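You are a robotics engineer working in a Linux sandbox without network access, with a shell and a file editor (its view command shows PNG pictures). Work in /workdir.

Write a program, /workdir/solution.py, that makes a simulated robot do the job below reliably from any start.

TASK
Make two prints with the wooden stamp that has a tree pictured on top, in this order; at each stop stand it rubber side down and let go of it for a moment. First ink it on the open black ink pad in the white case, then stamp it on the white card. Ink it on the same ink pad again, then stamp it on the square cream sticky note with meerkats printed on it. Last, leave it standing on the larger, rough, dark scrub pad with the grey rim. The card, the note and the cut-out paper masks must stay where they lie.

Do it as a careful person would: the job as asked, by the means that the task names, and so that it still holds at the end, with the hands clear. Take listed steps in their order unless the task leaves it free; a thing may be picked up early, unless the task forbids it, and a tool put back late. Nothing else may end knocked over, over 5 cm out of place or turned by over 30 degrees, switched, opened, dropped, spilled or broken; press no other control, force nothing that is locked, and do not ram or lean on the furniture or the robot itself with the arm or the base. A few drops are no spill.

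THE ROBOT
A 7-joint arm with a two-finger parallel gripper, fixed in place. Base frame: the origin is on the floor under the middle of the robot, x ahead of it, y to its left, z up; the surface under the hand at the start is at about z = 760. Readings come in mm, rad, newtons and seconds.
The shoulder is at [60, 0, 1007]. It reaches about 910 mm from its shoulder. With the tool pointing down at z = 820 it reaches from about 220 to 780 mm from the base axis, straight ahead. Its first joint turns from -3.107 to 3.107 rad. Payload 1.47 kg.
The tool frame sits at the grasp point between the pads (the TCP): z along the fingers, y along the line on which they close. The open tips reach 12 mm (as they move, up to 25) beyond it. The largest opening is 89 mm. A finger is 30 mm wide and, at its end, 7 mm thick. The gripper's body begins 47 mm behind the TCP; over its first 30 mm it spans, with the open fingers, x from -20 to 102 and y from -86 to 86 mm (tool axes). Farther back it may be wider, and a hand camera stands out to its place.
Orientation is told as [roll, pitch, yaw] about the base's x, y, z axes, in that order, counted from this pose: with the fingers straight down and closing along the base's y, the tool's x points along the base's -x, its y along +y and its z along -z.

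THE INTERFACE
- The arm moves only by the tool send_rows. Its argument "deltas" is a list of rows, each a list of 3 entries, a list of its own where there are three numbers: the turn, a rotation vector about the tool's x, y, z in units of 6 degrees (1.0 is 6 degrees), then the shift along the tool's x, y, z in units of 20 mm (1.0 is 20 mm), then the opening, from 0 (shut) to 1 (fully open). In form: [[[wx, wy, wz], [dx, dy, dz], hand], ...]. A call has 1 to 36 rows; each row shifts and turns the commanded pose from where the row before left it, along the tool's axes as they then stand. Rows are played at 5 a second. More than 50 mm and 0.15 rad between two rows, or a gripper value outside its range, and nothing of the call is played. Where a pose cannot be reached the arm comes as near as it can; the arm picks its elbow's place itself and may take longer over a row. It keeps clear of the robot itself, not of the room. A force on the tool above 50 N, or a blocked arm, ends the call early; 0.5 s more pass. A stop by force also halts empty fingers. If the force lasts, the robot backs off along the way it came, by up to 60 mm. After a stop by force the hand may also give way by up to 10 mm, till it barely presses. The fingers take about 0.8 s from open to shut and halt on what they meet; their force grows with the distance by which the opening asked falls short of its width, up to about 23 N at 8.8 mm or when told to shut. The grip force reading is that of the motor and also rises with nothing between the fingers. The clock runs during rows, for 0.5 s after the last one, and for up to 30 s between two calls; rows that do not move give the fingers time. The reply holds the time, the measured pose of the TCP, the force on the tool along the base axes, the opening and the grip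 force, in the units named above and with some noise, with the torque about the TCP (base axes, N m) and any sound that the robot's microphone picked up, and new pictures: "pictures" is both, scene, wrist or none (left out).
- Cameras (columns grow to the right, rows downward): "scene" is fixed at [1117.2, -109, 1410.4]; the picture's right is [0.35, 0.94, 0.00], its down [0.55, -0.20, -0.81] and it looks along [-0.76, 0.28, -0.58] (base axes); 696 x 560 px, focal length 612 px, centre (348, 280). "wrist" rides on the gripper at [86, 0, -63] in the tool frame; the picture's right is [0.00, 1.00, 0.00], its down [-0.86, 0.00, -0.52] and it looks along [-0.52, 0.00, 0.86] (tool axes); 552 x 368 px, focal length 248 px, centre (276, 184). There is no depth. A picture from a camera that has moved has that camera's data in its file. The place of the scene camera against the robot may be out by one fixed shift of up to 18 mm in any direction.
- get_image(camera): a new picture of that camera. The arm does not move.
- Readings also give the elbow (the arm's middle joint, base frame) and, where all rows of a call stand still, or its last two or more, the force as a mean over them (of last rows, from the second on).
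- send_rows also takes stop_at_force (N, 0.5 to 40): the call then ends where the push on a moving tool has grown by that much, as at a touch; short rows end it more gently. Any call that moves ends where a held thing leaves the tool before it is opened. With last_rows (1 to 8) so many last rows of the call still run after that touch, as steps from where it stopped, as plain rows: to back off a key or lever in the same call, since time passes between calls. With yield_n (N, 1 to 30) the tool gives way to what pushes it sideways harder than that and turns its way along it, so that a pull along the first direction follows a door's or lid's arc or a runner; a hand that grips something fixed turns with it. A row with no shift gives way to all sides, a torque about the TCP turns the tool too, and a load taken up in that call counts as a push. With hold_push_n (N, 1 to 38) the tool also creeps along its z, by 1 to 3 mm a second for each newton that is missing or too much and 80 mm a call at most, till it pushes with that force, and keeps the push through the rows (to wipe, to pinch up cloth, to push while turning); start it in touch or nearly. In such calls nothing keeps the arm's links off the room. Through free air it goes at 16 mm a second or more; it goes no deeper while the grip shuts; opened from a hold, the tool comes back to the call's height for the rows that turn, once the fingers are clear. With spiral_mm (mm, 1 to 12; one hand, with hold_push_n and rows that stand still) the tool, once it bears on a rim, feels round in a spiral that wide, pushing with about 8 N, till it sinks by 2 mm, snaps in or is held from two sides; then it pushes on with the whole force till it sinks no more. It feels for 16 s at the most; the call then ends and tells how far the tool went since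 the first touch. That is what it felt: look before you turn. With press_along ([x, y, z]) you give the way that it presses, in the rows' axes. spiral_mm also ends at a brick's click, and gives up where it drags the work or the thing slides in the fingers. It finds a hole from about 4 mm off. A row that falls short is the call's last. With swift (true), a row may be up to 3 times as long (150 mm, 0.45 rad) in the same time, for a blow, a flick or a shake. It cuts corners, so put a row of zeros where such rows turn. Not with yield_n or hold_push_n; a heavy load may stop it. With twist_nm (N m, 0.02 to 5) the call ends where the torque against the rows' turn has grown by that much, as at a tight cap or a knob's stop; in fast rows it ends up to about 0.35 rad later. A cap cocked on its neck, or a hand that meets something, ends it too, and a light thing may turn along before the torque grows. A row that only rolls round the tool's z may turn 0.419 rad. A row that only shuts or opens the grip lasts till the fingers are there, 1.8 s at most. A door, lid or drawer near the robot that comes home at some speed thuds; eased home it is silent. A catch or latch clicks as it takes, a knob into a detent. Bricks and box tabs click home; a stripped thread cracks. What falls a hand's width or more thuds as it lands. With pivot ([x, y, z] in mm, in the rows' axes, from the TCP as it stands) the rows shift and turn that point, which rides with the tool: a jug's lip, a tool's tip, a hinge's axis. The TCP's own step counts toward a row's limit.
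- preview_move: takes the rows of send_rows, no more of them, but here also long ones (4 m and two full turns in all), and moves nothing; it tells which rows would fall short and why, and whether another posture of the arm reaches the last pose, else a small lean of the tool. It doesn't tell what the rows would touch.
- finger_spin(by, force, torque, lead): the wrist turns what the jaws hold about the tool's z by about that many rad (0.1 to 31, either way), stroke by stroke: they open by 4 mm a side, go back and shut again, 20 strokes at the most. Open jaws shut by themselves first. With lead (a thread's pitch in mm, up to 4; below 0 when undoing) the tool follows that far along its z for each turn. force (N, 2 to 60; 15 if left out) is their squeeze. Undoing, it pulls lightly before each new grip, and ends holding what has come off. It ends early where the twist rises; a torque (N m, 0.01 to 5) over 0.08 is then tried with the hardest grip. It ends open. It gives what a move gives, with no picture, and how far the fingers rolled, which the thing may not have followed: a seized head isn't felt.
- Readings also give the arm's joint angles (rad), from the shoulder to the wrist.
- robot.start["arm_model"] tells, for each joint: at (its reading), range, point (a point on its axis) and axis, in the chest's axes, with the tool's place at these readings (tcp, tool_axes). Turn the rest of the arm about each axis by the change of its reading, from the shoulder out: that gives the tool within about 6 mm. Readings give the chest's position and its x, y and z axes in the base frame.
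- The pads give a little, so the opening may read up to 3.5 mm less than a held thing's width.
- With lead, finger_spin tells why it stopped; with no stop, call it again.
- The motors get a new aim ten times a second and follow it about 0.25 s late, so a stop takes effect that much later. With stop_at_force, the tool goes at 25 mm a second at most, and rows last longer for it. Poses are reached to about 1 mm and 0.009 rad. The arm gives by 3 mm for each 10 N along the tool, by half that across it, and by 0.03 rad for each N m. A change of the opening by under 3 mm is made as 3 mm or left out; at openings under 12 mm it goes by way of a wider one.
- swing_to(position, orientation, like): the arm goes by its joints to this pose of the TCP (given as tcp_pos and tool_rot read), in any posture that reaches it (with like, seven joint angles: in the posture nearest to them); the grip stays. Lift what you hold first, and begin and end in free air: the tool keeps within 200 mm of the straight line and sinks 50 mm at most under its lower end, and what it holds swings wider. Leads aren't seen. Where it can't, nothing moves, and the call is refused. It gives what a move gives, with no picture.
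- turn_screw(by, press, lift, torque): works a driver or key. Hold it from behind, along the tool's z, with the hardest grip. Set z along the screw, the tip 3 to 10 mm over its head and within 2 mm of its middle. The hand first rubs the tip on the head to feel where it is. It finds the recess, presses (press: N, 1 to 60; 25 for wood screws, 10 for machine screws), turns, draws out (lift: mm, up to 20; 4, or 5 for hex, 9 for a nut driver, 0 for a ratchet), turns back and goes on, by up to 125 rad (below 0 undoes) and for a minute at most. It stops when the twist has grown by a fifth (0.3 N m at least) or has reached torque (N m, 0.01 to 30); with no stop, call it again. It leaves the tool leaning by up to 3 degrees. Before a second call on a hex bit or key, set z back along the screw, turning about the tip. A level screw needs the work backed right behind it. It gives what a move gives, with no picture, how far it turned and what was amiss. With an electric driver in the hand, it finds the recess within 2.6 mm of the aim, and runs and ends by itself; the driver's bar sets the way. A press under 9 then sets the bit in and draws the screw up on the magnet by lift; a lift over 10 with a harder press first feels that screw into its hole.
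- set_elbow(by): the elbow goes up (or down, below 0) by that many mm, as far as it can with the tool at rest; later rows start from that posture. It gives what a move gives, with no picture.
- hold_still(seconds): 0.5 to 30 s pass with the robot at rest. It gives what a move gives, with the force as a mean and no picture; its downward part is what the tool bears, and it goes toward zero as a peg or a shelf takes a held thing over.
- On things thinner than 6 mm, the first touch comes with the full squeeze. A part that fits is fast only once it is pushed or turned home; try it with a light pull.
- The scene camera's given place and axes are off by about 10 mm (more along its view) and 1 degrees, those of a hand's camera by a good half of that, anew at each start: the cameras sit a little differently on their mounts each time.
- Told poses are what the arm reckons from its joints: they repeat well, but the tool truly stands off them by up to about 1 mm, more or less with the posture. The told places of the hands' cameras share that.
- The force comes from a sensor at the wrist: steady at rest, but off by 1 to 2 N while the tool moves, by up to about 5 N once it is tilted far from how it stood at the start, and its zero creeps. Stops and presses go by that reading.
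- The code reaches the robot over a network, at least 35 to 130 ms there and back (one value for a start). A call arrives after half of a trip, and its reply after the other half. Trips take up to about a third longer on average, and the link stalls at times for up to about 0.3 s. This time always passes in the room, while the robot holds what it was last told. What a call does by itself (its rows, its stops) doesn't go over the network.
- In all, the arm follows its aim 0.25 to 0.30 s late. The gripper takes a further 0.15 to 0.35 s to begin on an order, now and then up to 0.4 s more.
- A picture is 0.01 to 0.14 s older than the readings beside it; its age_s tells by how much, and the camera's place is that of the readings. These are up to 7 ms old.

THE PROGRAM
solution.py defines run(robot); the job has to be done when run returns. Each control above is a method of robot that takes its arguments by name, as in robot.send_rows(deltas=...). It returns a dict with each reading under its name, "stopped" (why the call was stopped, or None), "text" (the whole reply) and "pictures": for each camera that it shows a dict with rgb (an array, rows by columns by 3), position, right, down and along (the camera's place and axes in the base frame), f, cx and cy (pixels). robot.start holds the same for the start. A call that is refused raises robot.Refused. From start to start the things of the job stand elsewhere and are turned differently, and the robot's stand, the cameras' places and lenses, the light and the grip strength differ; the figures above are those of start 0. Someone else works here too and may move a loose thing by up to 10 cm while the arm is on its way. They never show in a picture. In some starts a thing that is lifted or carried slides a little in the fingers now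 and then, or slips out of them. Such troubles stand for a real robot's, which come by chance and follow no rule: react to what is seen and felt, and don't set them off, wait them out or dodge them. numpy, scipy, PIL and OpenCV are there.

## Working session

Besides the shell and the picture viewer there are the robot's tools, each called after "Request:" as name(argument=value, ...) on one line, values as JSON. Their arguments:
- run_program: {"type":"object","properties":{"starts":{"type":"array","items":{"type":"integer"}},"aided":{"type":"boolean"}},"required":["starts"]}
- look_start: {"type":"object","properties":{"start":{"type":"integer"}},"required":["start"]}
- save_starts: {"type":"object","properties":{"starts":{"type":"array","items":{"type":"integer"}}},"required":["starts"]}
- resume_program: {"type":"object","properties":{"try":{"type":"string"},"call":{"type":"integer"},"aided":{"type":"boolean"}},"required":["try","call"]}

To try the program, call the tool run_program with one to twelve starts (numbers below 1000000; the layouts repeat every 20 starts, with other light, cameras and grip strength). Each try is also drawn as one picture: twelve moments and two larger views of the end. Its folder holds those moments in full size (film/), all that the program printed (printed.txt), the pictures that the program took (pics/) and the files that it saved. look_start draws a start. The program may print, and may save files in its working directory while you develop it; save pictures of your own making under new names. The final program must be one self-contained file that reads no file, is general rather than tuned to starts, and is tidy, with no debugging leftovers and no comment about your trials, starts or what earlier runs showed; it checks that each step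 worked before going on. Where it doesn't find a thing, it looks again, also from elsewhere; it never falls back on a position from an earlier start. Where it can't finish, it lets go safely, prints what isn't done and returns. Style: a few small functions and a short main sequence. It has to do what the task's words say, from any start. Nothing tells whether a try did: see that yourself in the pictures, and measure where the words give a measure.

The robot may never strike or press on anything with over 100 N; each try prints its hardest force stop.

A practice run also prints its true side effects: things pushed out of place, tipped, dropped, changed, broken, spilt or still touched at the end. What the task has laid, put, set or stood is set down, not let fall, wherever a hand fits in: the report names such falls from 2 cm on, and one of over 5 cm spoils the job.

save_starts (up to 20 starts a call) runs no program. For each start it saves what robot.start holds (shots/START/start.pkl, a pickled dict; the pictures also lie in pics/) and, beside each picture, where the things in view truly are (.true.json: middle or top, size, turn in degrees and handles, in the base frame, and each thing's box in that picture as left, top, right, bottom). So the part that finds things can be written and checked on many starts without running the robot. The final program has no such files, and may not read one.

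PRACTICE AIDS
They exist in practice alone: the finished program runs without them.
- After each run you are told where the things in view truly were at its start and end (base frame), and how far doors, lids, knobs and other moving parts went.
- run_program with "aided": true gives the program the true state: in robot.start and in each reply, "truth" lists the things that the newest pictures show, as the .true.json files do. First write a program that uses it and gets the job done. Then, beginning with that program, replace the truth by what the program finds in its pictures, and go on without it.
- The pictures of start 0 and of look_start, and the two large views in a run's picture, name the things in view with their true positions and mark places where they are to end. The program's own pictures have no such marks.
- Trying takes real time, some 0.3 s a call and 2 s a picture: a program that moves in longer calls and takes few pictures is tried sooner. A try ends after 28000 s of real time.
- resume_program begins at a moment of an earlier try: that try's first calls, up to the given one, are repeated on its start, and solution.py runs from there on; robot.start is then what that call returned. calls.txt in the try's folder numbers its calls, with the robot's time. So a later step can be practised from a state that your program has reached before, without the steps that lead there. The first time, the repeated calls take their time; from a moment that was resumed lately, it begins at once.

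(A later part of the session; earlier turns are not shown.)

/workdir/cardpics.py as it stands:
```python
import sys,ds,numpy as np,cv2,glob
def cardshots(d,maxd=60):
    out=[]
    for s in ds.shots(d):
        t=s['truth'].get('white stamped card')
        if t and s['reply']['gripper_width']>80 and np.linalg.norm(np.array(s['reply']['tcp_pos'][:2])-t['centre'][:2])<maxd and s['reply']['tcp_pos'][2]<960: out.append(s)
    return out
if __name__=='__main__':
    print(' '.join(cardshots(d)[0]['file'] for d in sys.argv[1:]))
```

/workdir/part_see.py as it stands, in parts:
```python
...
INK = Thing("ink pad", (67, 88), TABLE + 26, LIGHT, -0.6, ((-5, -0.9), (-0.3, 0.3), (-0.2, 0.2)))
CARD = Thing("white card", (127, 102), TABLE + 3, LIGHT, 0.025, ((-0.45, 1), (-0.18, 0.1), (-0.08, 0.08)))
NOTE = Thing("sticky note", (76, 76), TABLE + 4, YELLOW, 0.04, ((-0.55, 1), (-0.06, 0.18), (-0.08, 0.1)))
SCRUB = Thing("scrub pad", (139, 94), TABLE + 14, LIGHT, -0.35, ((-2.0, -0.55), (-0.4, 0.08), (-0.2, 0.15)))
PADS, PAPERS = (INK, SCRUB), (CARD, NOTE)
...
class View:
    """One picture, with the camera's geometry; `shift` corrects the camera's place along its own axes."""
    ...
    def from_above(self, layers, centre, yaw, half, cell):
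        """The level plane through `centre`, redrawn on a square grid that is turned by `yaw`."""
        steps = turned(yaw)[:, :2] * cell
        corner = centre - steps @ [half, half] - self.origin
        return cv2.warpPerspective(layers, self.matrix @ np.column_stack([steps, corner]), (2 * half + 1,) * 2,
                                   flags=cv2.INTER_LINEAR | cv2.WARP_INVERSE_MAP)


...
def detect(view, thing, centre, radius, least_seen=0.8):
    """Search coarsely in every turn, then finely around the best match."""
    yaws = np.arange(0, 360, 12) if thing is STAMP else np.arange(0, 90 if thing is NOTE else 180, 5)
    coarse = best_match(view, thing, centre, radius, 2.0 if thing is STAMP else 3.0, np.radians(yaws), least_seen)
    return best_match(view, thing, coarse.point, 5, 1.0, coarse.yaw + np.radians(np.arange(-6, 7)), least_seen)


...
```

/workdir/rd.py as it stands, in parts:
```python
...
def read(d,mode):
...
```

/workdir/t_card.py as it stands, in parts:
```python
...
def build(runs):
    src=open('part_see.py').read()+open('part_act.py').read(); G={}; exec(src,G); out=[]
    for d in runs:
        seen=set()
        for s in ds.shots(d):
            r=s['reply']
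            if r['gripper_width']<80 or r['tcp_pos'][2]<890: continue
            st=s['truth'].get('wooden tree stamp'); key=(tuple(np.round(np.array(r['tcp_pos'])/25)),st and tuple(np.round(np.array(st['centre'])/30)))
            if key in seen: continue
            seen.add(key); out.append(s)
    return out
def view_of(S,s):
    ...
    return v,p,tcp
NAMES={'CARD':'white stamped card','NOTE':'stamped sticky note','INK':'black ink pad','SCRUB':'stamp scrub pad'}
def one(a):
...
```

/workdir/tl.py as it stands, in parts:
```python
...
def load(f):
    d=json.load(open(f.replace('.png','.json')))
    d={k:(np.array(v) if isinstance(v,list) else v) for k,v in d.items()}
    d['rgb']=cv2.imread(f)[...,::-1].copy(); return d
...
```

View /workdir/v/a.png

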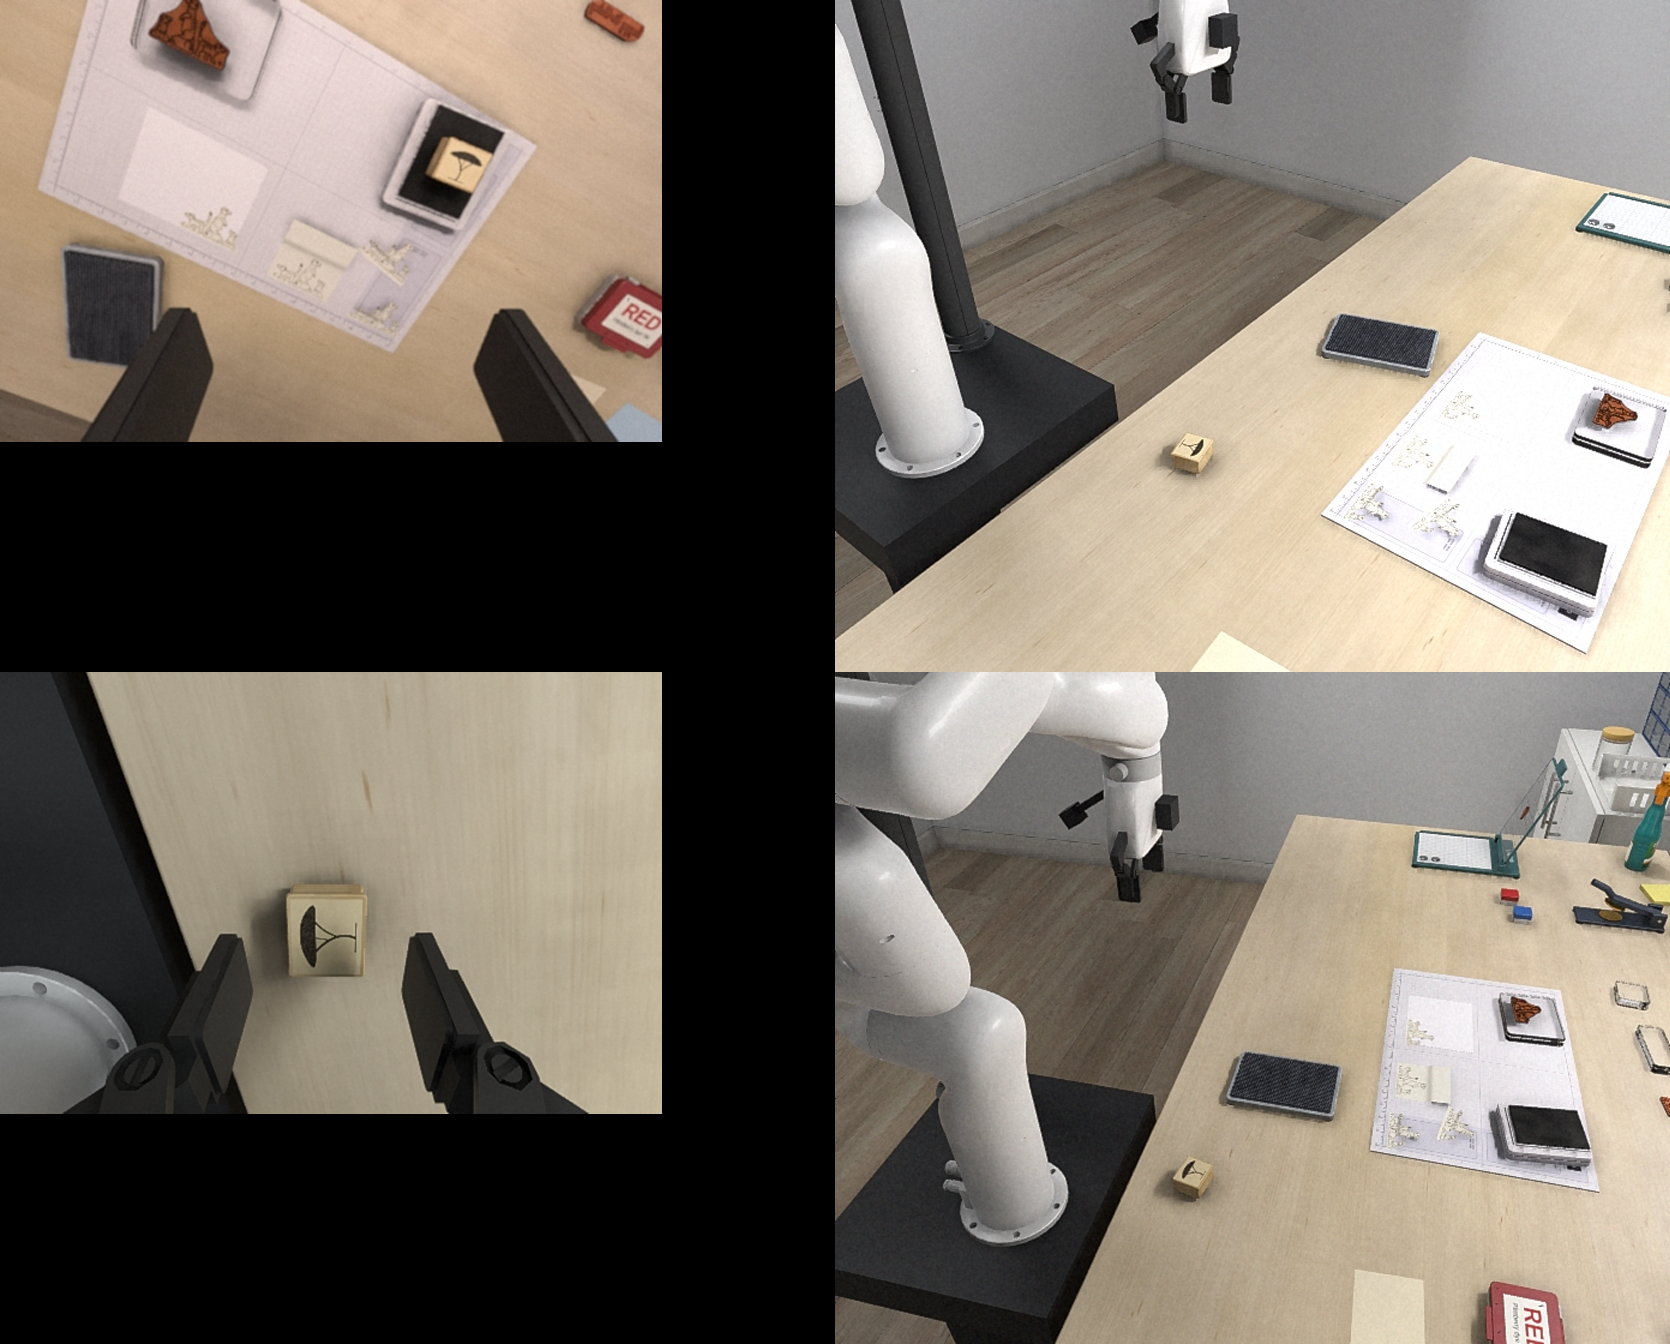

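```bash
cd /workdir && python3 - <<'E'
import pickle,numpy as np,cv2,glob,ds
import part_see as S
from tl import load
L=pickle.load(open('runs/015_start6/log.pkl','rb'))
print([l for e in L if e[0]=='call' and e[1]==14 for l in e[-1]['text'].split('\n') if 'row' in l])
W={'wrist':[],'scene':[]};Fg=[]
for s in range(60):
    st=pickle.load(open(f'shots/{s}/start.pkl','rb'))
    for c in W:
        v=S.View(st['pictures'][c]); l=cv2.GaussianBlur(v.layers,(0,0),2); g=st['pictures'][c]['rgb']
        m=(l[...,0]>-.2)&(l[...,1]>.12)&(l[...,1]<.4)&(g.max(2)<250)
        W[c].append([np.median(l[...,1][m]),np.median(l[...,2][m])])
for c in W:
    a=np.array(W[c]); print(c,'wood yellow,red: mean',a.mean(0).round(3),'sd',a.std(0).round(3),'min',a.min(0).round(3),a.argmin(0),'max',a.max(0).round(3),a.argmax(0))
# colours of the things on close looks, against the fingers' colour
import t_card
for d in sorted(glob.glob('runs/01[015]_*')):
    try: D=t_card.build([d])
    except Exception as e: continue
    r={}
    for s in D:
        v,p,tcp=t_card.view_of(S,s)
        for k,n in t_card.NAMES.items():
            t=s['truth'].get(n); th=getattr(S,k)
            if t and np.linalg.norm(tcp[:2]-t['centre'][:2])<60 and k not in r:
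                q=v.from_above(v.layers,np.array([*t['centre'][:2],th.top]),0,25,1.); m=q[...,3]>.99
                if m.mean()>.2: r[k]=np.median(q[m][:,:3],0)
        if 'f' not in r:
            g=p['rgb'].astype(float); m=(v.layers[...,3]<.5)&(g.max(2)<70); m[:230]=0; f=np.log(g[m].mean(0)); r['f']=np.array([(f[0]+f[1])/2-f[2],f[0]-f[1]])
    print(d[9:].ljust(8),*[k[0]+' '+' '.join('%5.2f'%x for x in r[k])+' |' for k in ('f','CARD','NOTE','INK','SCRUB') if k in r])
E
```

```text
["out of reach, approached as far as the arm can: row 2 (row 2: the arm would meet the robot's body; short by 7.0 mm and 0.0 rad)"]
wrist wood yellow,red: mean [0.178 0.077] sd [0.026 0.026] min [0.129 0.013] [30 30] max [0.25  0.149] [42 42]
scene wood yellow,red: mean [0.178 0.081] sd [0.026 0.025] min [0.136 0.029] [39 24] max [0.266 0.175] [46 46]
start0   f  0.06  0.05 | I -1.69 -0.01  0.02 |
start15  f  0.09  0.07 | C  0.02 -0.01  0.03 | N -0.03  0.06  0.03 | I -1.73  0.01  0.03 | S -1.19 -0.10 -0.00 |
start5  
start1   f  0.08  0.02 | C  0.00 -0.00  0.00 | N -0.02  0.05 -0.00 | I -1.68  0.01 -0.01 | S -1.13 -0.10 -0.04 |
start17  f  0.08  0.03 | C  0.02  0.01  0.01 | N  0.00  0.07  0.01 | I -1.71  0.03  0.01 | S -1.08 -0.08 -0.03 |
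start2   f  0.08  0.04 | C  0.04 -0.02 -0.00 | N  0.00  0.05  0.01 | I -1.73 -0.00  0.00 | S -1.12 -0.11 -0.03 |
start3   f  0.13  0.05 | C  0.05  0.01  0.02 | N -0.01  0.08  0.02 | I -1.76  0.04  0.02 | S -0.97 -0.07 -0.02 |
start4   f  0.09  0.06 | C  0.04  0.00  0.03 | N -0.03  0.06  0.03 | I -1.74  0.03  0.03 | S -1.12 -0.09 -0.01 |
start5   f  0.05  0.03 | C  0.00  0.00  0.00 | N -0.02  0.05  0.01 | I -1.60  0.00  0.01 |
start42  f  0.17  0.13 | C  0.03  0.05  0.08 | N -0.01  0.10  0.06 | I -1.76  0.09  0.09 |
start5   f  0.05  0.03 | C -0.00  0.00  0.00 | N -0.02  0.05  0.01 | I -1.60  0.00  0.01 | S -1.23 -0.11 -0.03 |
start56  f  0.03  0.03 | C  0.01  0.00  0.00 | N -0.00  0.00  0.00 | I -1.69 -0.02  0.00 | S -1.12 -0.14 -0.03 |
start6   f  0.04  0.01 | I -1.76 -0.01 -0.01 |
start7   f  0.00  0.00 | C  0.03 -0.05 -0.02 | N -0.02  0.02 -0.01 | I -1.73 -0.03 -0.02 | S -1.11 -0.15 -0.05 |
start8   f  0.11  0.09 | C  0.02  0.01  0.04 | N -0.05  0.08  0.05 | I -1.71  0.03  0.05 | S -1.15 -0.07  0.01 |
```

```bash
cd /workdir && python3 - <<'E'
s=open('part_see.py').read()
s=s.replace("((-0.45, 1), (-0.18, 0.1), (-0.08, 0.08))","((-0.45, 1), (-0.18, 0.13), (-0.12, 0.15))")
s=s.replace("((-0.55, 1), (-0.06, 0.18), (-0.08, 0.1))","((-0.55, 1), (-0.08, 0.21), (-0.12, 0.16))")
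s=s.replace("((-2.0, -0.55), (-0.4, 0.08), (-0.2, 0.15))","((-2.0, -0.55), (-0.4, 0.1), (-0.2, 0.15))")
open('part_see.py','w').write(s)
import cardpics,t_card,numpy as np,part_see as S
for d in ('runs/015_start5','runs/015_start56'):
  out=[]
  for s in cardpics.cardshots(d):
    v,p,tcp=t_card.view_of(S,s); c=np.array(s['truth']['white stamped card']['centre'])
    out.append('%d:g%.2f/%.2f'%(tcp[2],v.glare,S.detect(v,S.CARD,c,8).score))
  print(*out)
E
LS=0.8 python3 t_card.py CARD 010,011,015 part_see | sed 's/_start/s/g'; LS=0.8 python3 t_card.py NOTE 010,011,015 part_see | sed 's/_start/s/g'
```

```text
913:g0.34/0.15 913:g0.32/0.13 913:g0.35/0.15 913:g0.22/0.24 913:g0.21/0.29 913:g0.14/0.60 913:g0.29/0.13 913:g0.34/0.14 913:g0.33/0.13 913:g0.33/0.14 913:g0.14/0.57 913:g0.34/0.15 913:g0.27/0.13 913:g0.31/0.15 913:g0.23/0.11 913:g0.34/0.13 913:g0.28/0.14 913:g0.32/0.15 913:g0.20/0.31 913:g0.37/0.14 873:g0.32/0.15 873:g0.06/0.74 873:g0.46/0.15 873:g0.40/0.14 873:g0.24/0.38 873:g0.09/0.74 873:g0.39/0.14 873:g0.44/0.15 873:g0.26/0.33 873:g0.04/0.76 935:g0.29/0.13 913:g0.33/0.15 914:g0.36/0.13 914:g0.34/0.14 914:g0.32/0.14 914:g0.21/0.25 914:g0.35/0.14 914:g0.21/0.15 914:g0.32/0.14 914:g0.33/0.14 914:g0.36/0.14 914:g0.24/0.10 914:g0.17/0.39 914:g0.08/0.70 914:g0.31/0.13 914:g0.35/0.15 914:g0.28/0.13 914:g0.34/0.15 914:g0.02/0.75 934:g0.23/0.08 910:g0.29/0.13
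913:g0.15/0.58 913:g0.33/0.13 913:g0.04/0.77 936:g0.02/0.77 913:g0.16/0.47 914:g0.01/0.76 936:g0.14/0.50 911:g0.01/0.79
part_see 241 true n 44 median 0.77 maxerr 6
  low true: 0.13/e3/c0.29 015s5_147; 0.15/e1/c0.34 015s5_058; 0.15/e13/c0.29 015s5_235; 0.19/e12/c0.24 011s5_060; 0.52/e1/c0.15 011s5_245; 0.57/e1/c0.10 015s8_094; 0.58/e3/c0.15 015s56_068;
  top false: 0.59/e236/c0.00 015s7_008; 0.58/e242/c0.01 015s56_005; 0.57/e73/c0.00 010s0_084; 0.57/e71/c0.00 011s3_084; 0.55/e234/c0.00 011s2_193; 0.55/e147/c0.17 011s1_059; 0.54/e70/c0.00 011s2_091;
part_see 241 true n 53 median 0.88 maxerr 4
  low true: 0.18/e9/c0.28 015s5_337; 0.21/e2/c0.26 015s5_369; 0.32/e0/c0.30 015s56_003; 0.68/e1/c0.01 015s42_003; 0.82/e1/c0.09 011s4_003; 0.83/e2/c0.16 015s5_003; 0.83/e2/c0.16 011s5_003;
  top false: 0.32/e29/c0.00 011s4_189; 0.32/e186/c0.08 015s5_204; 0.31/e32/c0.00 010s15_180; 0.31/e29/c0.05 011s4_187; 0.31/e29/c0.00 011s1_196; 0.31/e30/c0.00 010s0_182; 0.31/e32/c0.00 011s17_190;
```

```bash
cd /workdir && cat part_see.py
```

```text
"""Ink the tree stamp, print it on the white card and on the sticky note, and park it on the scrub pad.

Lengths are in mm and angles in rad, in the base frame unless said otherwise.
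"""
from collections import namedtuple

import cv2
import numpy as np
from scipy.optimize import least_squares
from scipy.spatial.transform import Rotation

TABLE = 760.0
SHOULDER = np.array([60.0, 0.0, 0.0])
UP = np.array([0.0, 0.0, 1.0])
FINGERS_DOWN = np.diag([-1.0, 1.0, -1.0])
FULL_OPENING = 88.8
CLEAR_OPENING = 58.0
FINGER_EDGE = np.array([-15.0, 0.0, 25.0])
LEAN = np.radians(15)
STAMP_HEIGHT = 25.0
CARRY_HEIGHT = TABLE + 42
PRESS_FORCE = 6.5
TRIES = 5

# The layers of a view: log brightness, two log colour ratios, and whether a pixel shows the room.
LIGHT, YELLOW, RED, SEEN = range(4)

# A thing is known by its top face: its size and height, the step in one layer across its edge,
# and the ranges of LIGHT, YELLOW and RED on it.
Thing = namedtuple("Thing", "name size top layer step colour")
STAMP = Thing("tree stamp", (40, 36), TABLE + 25, LIGHT, None, ((-1.0, 1), (0.12, 0.8), (-0.05, 0.35)))
INK = Thing("ink pad", (67, 88), TABLE + 26, LIGHT, -0.6, ((-5, -0.9), (-0.3, 0.3), (-0.2, 0.2)))
CARD = Thing("white card", (127, 102), TABLE + 3, LIGHT, 0.025, ((-0.45, 1), (-0.18, 0.13), (-0.12, 0.15)))
NOTE = Thing("sticky note", (76, 76), TABLE + 4, YELLOW, 0.04, ((-0.55, 1), (-0.08, 0.21), (-0.12, 0.16)))
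SCRUB = Thing("scrub pad", (139, 94), TABLE + 14, LIGHT, -0.35, ((-2.0, -0.55), (-0.4, 0.1), (-0.2, 0.15)))
PADS, PAPERS = (INK, SCRUB), (CARD, NOTE)

# The tree on the stamp, in mm from the middle of its top: the crown, then strokes with their widths.
CROWN = [(-15.2, 6.6), (-13.5, 8.6), (-10, 10.7), (-5, 12.2), (0, 12.6), (5, 12.2), (10, 10.7), (13.5, 8.6),
         (15.2, 6.6), (14, 5.6), (-14, 5.6)]
STROKES = [([(-0.1, -12.5), (0.7, -9.5), (0.9, -7), (0.4, -4)], 1.1),
           ([(0.4, -4), (-1.2, -0.5), (-3.6, 2.4), (-6.8, 5.6)], 0.9),
           ([(0.4, -4), (2.2, -0.3), (4.3, 2.7), (7, 5.6)], 0.7),
           ([(-1.1, 0), (-0.3, 5.6)], 0.45),
           ([(-7.4, -12.7), (7.2, -12.7)], 0.45)]

# Edges of an open fingertip's outline as the hand camera sees it, and a point within it (tool frame).
FINGER_EDGES = np.array([[(16, 47, 12), (16, 51, 12)], [(12, 44.4, 11.2), (-11, 44.4, 11.2)],
                         [(-14.5, 44.4, 8), (-14.5, 44.4, -8)], [(16, 52, 10), (16, 52, -3)]])
FINGER_MIDDLE = np.array([4, 44.4, 0])

Spot = namedtuple("Spot", "point yaw score")


# ---------------------------------------------------------------- seeing

def turned(yaw):
    return Rotation.from_rotvec(yaw * UP).as_matrix()


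class View:
    """One picture, with the camera's geometry; `shift` corrects the camera's place along its own axes."""

    def __init__(self, picture, shift=(0, 0, 0)):
        axes = np.array([picture[k] for k in ("right", "down", "along")])
        lens = np.array([[picture["f"], 0, picture["cx"] - 0.5], [0, picture["f"], picture["cy"] - 0.5], [0, 0, 1]])
        self.focal, self.axes, self.matrix = picture["f"], axes, lens @ axes
        self.origin = np.array(picture["position"]) + np.array(shift) @ axes
        self.glare = np.mean(np.min(picture["rgb"], axis=2) > 250)
        red, green, blue = cv2.split(np.log(np.asarray(picture["rgb"], np.float32) + 8))
        light = (red + green + blue) / 3
        light -= float(np.percentile(light, 85))
        self.layers = cv2.merge([light, (red + green) / 2 - blue, red - green, np.ones_like(light)])

    def project(self, points):
        rays = (points - self.origin) @ self.matrix.T
        return rays[..., :2] / rays[..., 2:]

    def sample(self, layer, points):
        """Values of a picture-sized array at a 2-D array of points in the room."""
        return cv2.remap(layer, self.project(points).astype(np.float32), None, cv2.INTER_LINEAR,
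                         borderMode=cv2.BORDER_REPLICATE)

    def hide(self, points):
        """Mark what lies behind the hull of these points as unseen."""
        hull = cv2.convexHull(self.project(np.asarray(points, float)).astype(np.int32))
        self.layers[..., SEEN] *= cv2.fillConvexPoly(np.ones(self.layers.shape[:2], np.uint8), hull, 0)

    def pixel_size(self, point):
        return abs((point - self.origin) @ self.axes[2]) / self.focal

    def from_above(self, layers, centre, yaw, half, cell):
        """The level plane through `centre`, redrawn on a square grid that is turned by `yaw`."""
        steps = turned(yaw)[:, :2] * cell
        corner = centre - steps @ [half, half] - self.origin
        return cv2.warpPerspective(layers, self.matrix @ np.column_stack([steps, corner]), (2 * half + 1,) * 2,
                                   flags=cv2.INTER_LINEAR | cv2.WARP_INVERSE_MAP)


def tree_drawing(cell, blur):
    """The flat part of the stamp's top, 1 on wood and 0 on the tree, and the place of each of its cells."""
    fine = 10
    canvas = np.ones((601, 601), np.float32)
    pixels = lambda points: np.round(np.array(points) * fine + 300).astype(np.int32)
    cv2.fillPoly(canvas, [pixels(CROWN)], 0)
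    for points, width in STROKES:
        cv2.polylines(canvas, [pixels(points)], False, 0, max(1, int(width * fine) - 1))
    canvas = cv2.GaussianBlur(canvas, (0, 0), blur * fine)
    x, y = np.meshgrid(*(np.arange(-(half // cell), half // cell + 1) * cell for half in (17.5, 15.5)))
    return canvas[pixels(y), pixels(x)], np.dstack([x, y, np.zeros_like(x)])


def colour_share(thing, patch, cell):
    """For each place, the share of the thing's visible face that has the right colour."""
    low, high = np.array(thing.colour, float).T
    seen = (patch[..., SEEN] > 0.98).astype(np.float32)
    right = seen * (cv2.inRange(patch[..., :SEEN], low, high) > 0)
    box = tuple(int(0.9 * side / cell) | 1 for side in thing.size)
    return cv2.blur(right, box) / (cv2.blur(seen, box) + 0.01)


def outline_scores(thing, patch, cell, least_seen):
    """For each place, how well the four edges of the thing's face show around it (1 at best)."""
    value, seen = patch[..., thing.layer], patch[..., SEEN] > 0.98
    band, steps, shares = int(round(3 / cell + 0.01)), [], []
    for axis, across, length in ((1, *thing.size), (0, *thing.size[::-1])):
        both = (np.roll(seen, -band, axis) & np.roll(seen, band, axis)).astype(np.float32)
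        step = np.tanh((np.roll(value, -band, axis) - np.roll(value, band, axis)) / thing.step) * both
        box = (1, int(0.9 * length / cell) | 1)[::2 * axis - 1]
        step, both, half = cv2.blur(step, box), cv2.blur(both, box), int(round(across / 2 / cell))
        steps += [np.roll(step, half, axis), -np.roll(step, -half, axis)]
        shares += [np.roll(both, half, axis), np.roll(both, -half, axis)]
    steps, shares = np.array(steps), np.array(shares)
    mean = steps.sum(0) / np.maximum(shares.sum(0), 4 * least_seen)
    worst = ((steps + 0.05) / (shares + 0.05)).min(0)
    return mean * (0.5 + 0.5 * worst)


def tree_scores(patch, tree):
    """For each place, the correlation with the tree; faint or half hidden matches count less."""
    light, box = np.exp(patch[..., LIGHT]), tree.shape[::-1]
    padded = cv2.copyMakeBorder(light, *np.repeat(tree.shape, 2) // 2, cv2.BORDER_REPLICATE)
    spread = np.sqrt(np.maximum(cv2.blur(light ** 2, box) / cv2.blur(light, box) ** 2 - 1, 0))
    whole = cv2.blur(patch[..., SEEN], box) > 0.97
    return cv2.matchTemplate(padded, tree, cv2.TM_CCOEFF_NORMED) * np.minimum(spread / 0.15, 1) * whole


def best_match(view, thing, centre, radius, cell, yaws, least_seen):
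    """The best place and turn for the thing within `radius` of `centre`, at the height of `centre`."""
    half = int((radius + max(thing.size) / 2 + 8) / cell)
    layers = cv2.GaussianBlur(view.layers, (0, 0), max(0.3, 0.6 * cell / view.pixel_size(centre)))
    x, y = np.meshgrid(*[np.arange(-half, half + 1) * cell] * 2)
    tree = tree_drawing(cell, 0.8 * cell)[0]
    best = Spot(centre, 0.0, 0.0)
    for yaw in yaws:
        patch = view.from_above(layers, centre, yaw, half, cell)
        scores = tree_scores(patch, tree) if thing is STAMP else outline_scores(thing, patch, cell, least_seen)
        scores *= np.minimum(colour_share(thing, patch, cell) / (0.6 if thing is STAMP else 0.9), 1)
        at = np.unravel_index(np.argmax(scores * (x ** 2 + y ** 2 <= radius ** 2)), scores.shape)
        if scores[at] > best.score:
            best = Spot(centre + turned(yaw) @ [x[at], y[at], 0], yaw, float(scores[at]))
    return best


def detect(view, thing, centre, radius, least_seen=0.8):
    """Search coarsely in every turn, then finely around the best match."""
    yaws = np.arange(0, 360, 12) if thing is STAMP else np.arange(0, 90 if thing is NOTE else 180, 5)
    coarse = best_match(view, thing, centre, radius, 2.0 if thing is STAMP else 3.0, np.radians(yaws), least_seen)
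    return best_match(view, thing, coarse.point, 5, 1.0, coarse.yaw + np.radians(np.arange(-6, 7)), least_seen)


def fit_stamp(view, guess):
    """Refine the place, height and turn of the stamp's top on a close picture."""
    pixel, sight = view.pixel_size(guess.point), guess.point - view.origin
    tree, grid = tree_drawing(0.35, 0.7 * pixel)
    light, probes = np.exp(view.layers[..., LIGHT]), np.diag([0.2, 0.2, 1, 0.01])

    def detail(image, blur):
        image = cv2.GaussianBlur(image, (0, 0), blur / 0.35) - cv2.GaussianBlur(image, (0, 0), 3 * blur / 0.35)
        return (image - image.mean()).ravel() / (np.linalg.norm(image - image.mean()) + 1e-6)

    def spot(change, score=0.0):
        return Spot(guess.point + [*change[:2], 0] + change[2] * sight / sight[2], guess.yaw + change[3], score)

    def misfit(change, blur, wanted):
        point, yaw, _ = spot(change)
        return detail(view.sample(light, point + grid @ turned(yaw).T), blur) - wanted

    def slopes(change, *args):
        return np.array([(misfit(change + d, *args) - misfit(change - d, *args)) / (2 * d.sum()) for d in probes]).T

    change = np.zeros(4)
    for blur in (2.5, 1.2, 0.6):
        fit = least_squares(misfit, change, slopes, x_scale=probes.diagonal(), max_nfev=20, args=(blur, detail(tree, blur)))
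        change = fit.x
    return spot(change, 1 - fit.cost)


def camera_shift(pictures, tcp, tool):
    """How far the hand camera sits off its told place, from the outline of the open fingers.

    The pictures show different backgrounds; `tcp` and `tool` go with the first of them.
    """
    view = View(dict(pictures[0], rgb=np.max([p["rgb"] for p in pictures], axis=0)))
    light = cv2.GaussianBlur(np.exp(view.layers[..., LIGHT]), (0, 0), 0.8)
    inner, outer = [], []
    for side in ([1, 1, 1], [1, -1, 1]):
        middle = tcp + tool @ (FINGER_MIDDLE * side)
        for a, b in tcp + (FINGER_EDGES * side) @ tool.T:
            inward = np.cross(b - a, a - view.origin)
            inward *= 0.6 * np.sign(inward @ (middle - a)) / np.linalg.norm(inward)
            inner.append(np.linspace(a, b, 10) + inward)
            outer.append(np.linspace(a, b, 10) - inward)
    shift = np.zeros(3)
    for span, count in ((15, 31), (1.5, 13)):
        shifts = shift + np.array(np.meshgrid(*[np.linspace(-span, span, count)] * 3)).reshape(3, -1).T
        dark, bright = (view.sample(light, np.vstack(points) - (shifts @ view.axes)[:, None]) for points in (inner, outer))
        scores = (bright - dark).mean(1)
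        shift = shifts[np.argmax(scores)]
    return shift, scores.max()
```

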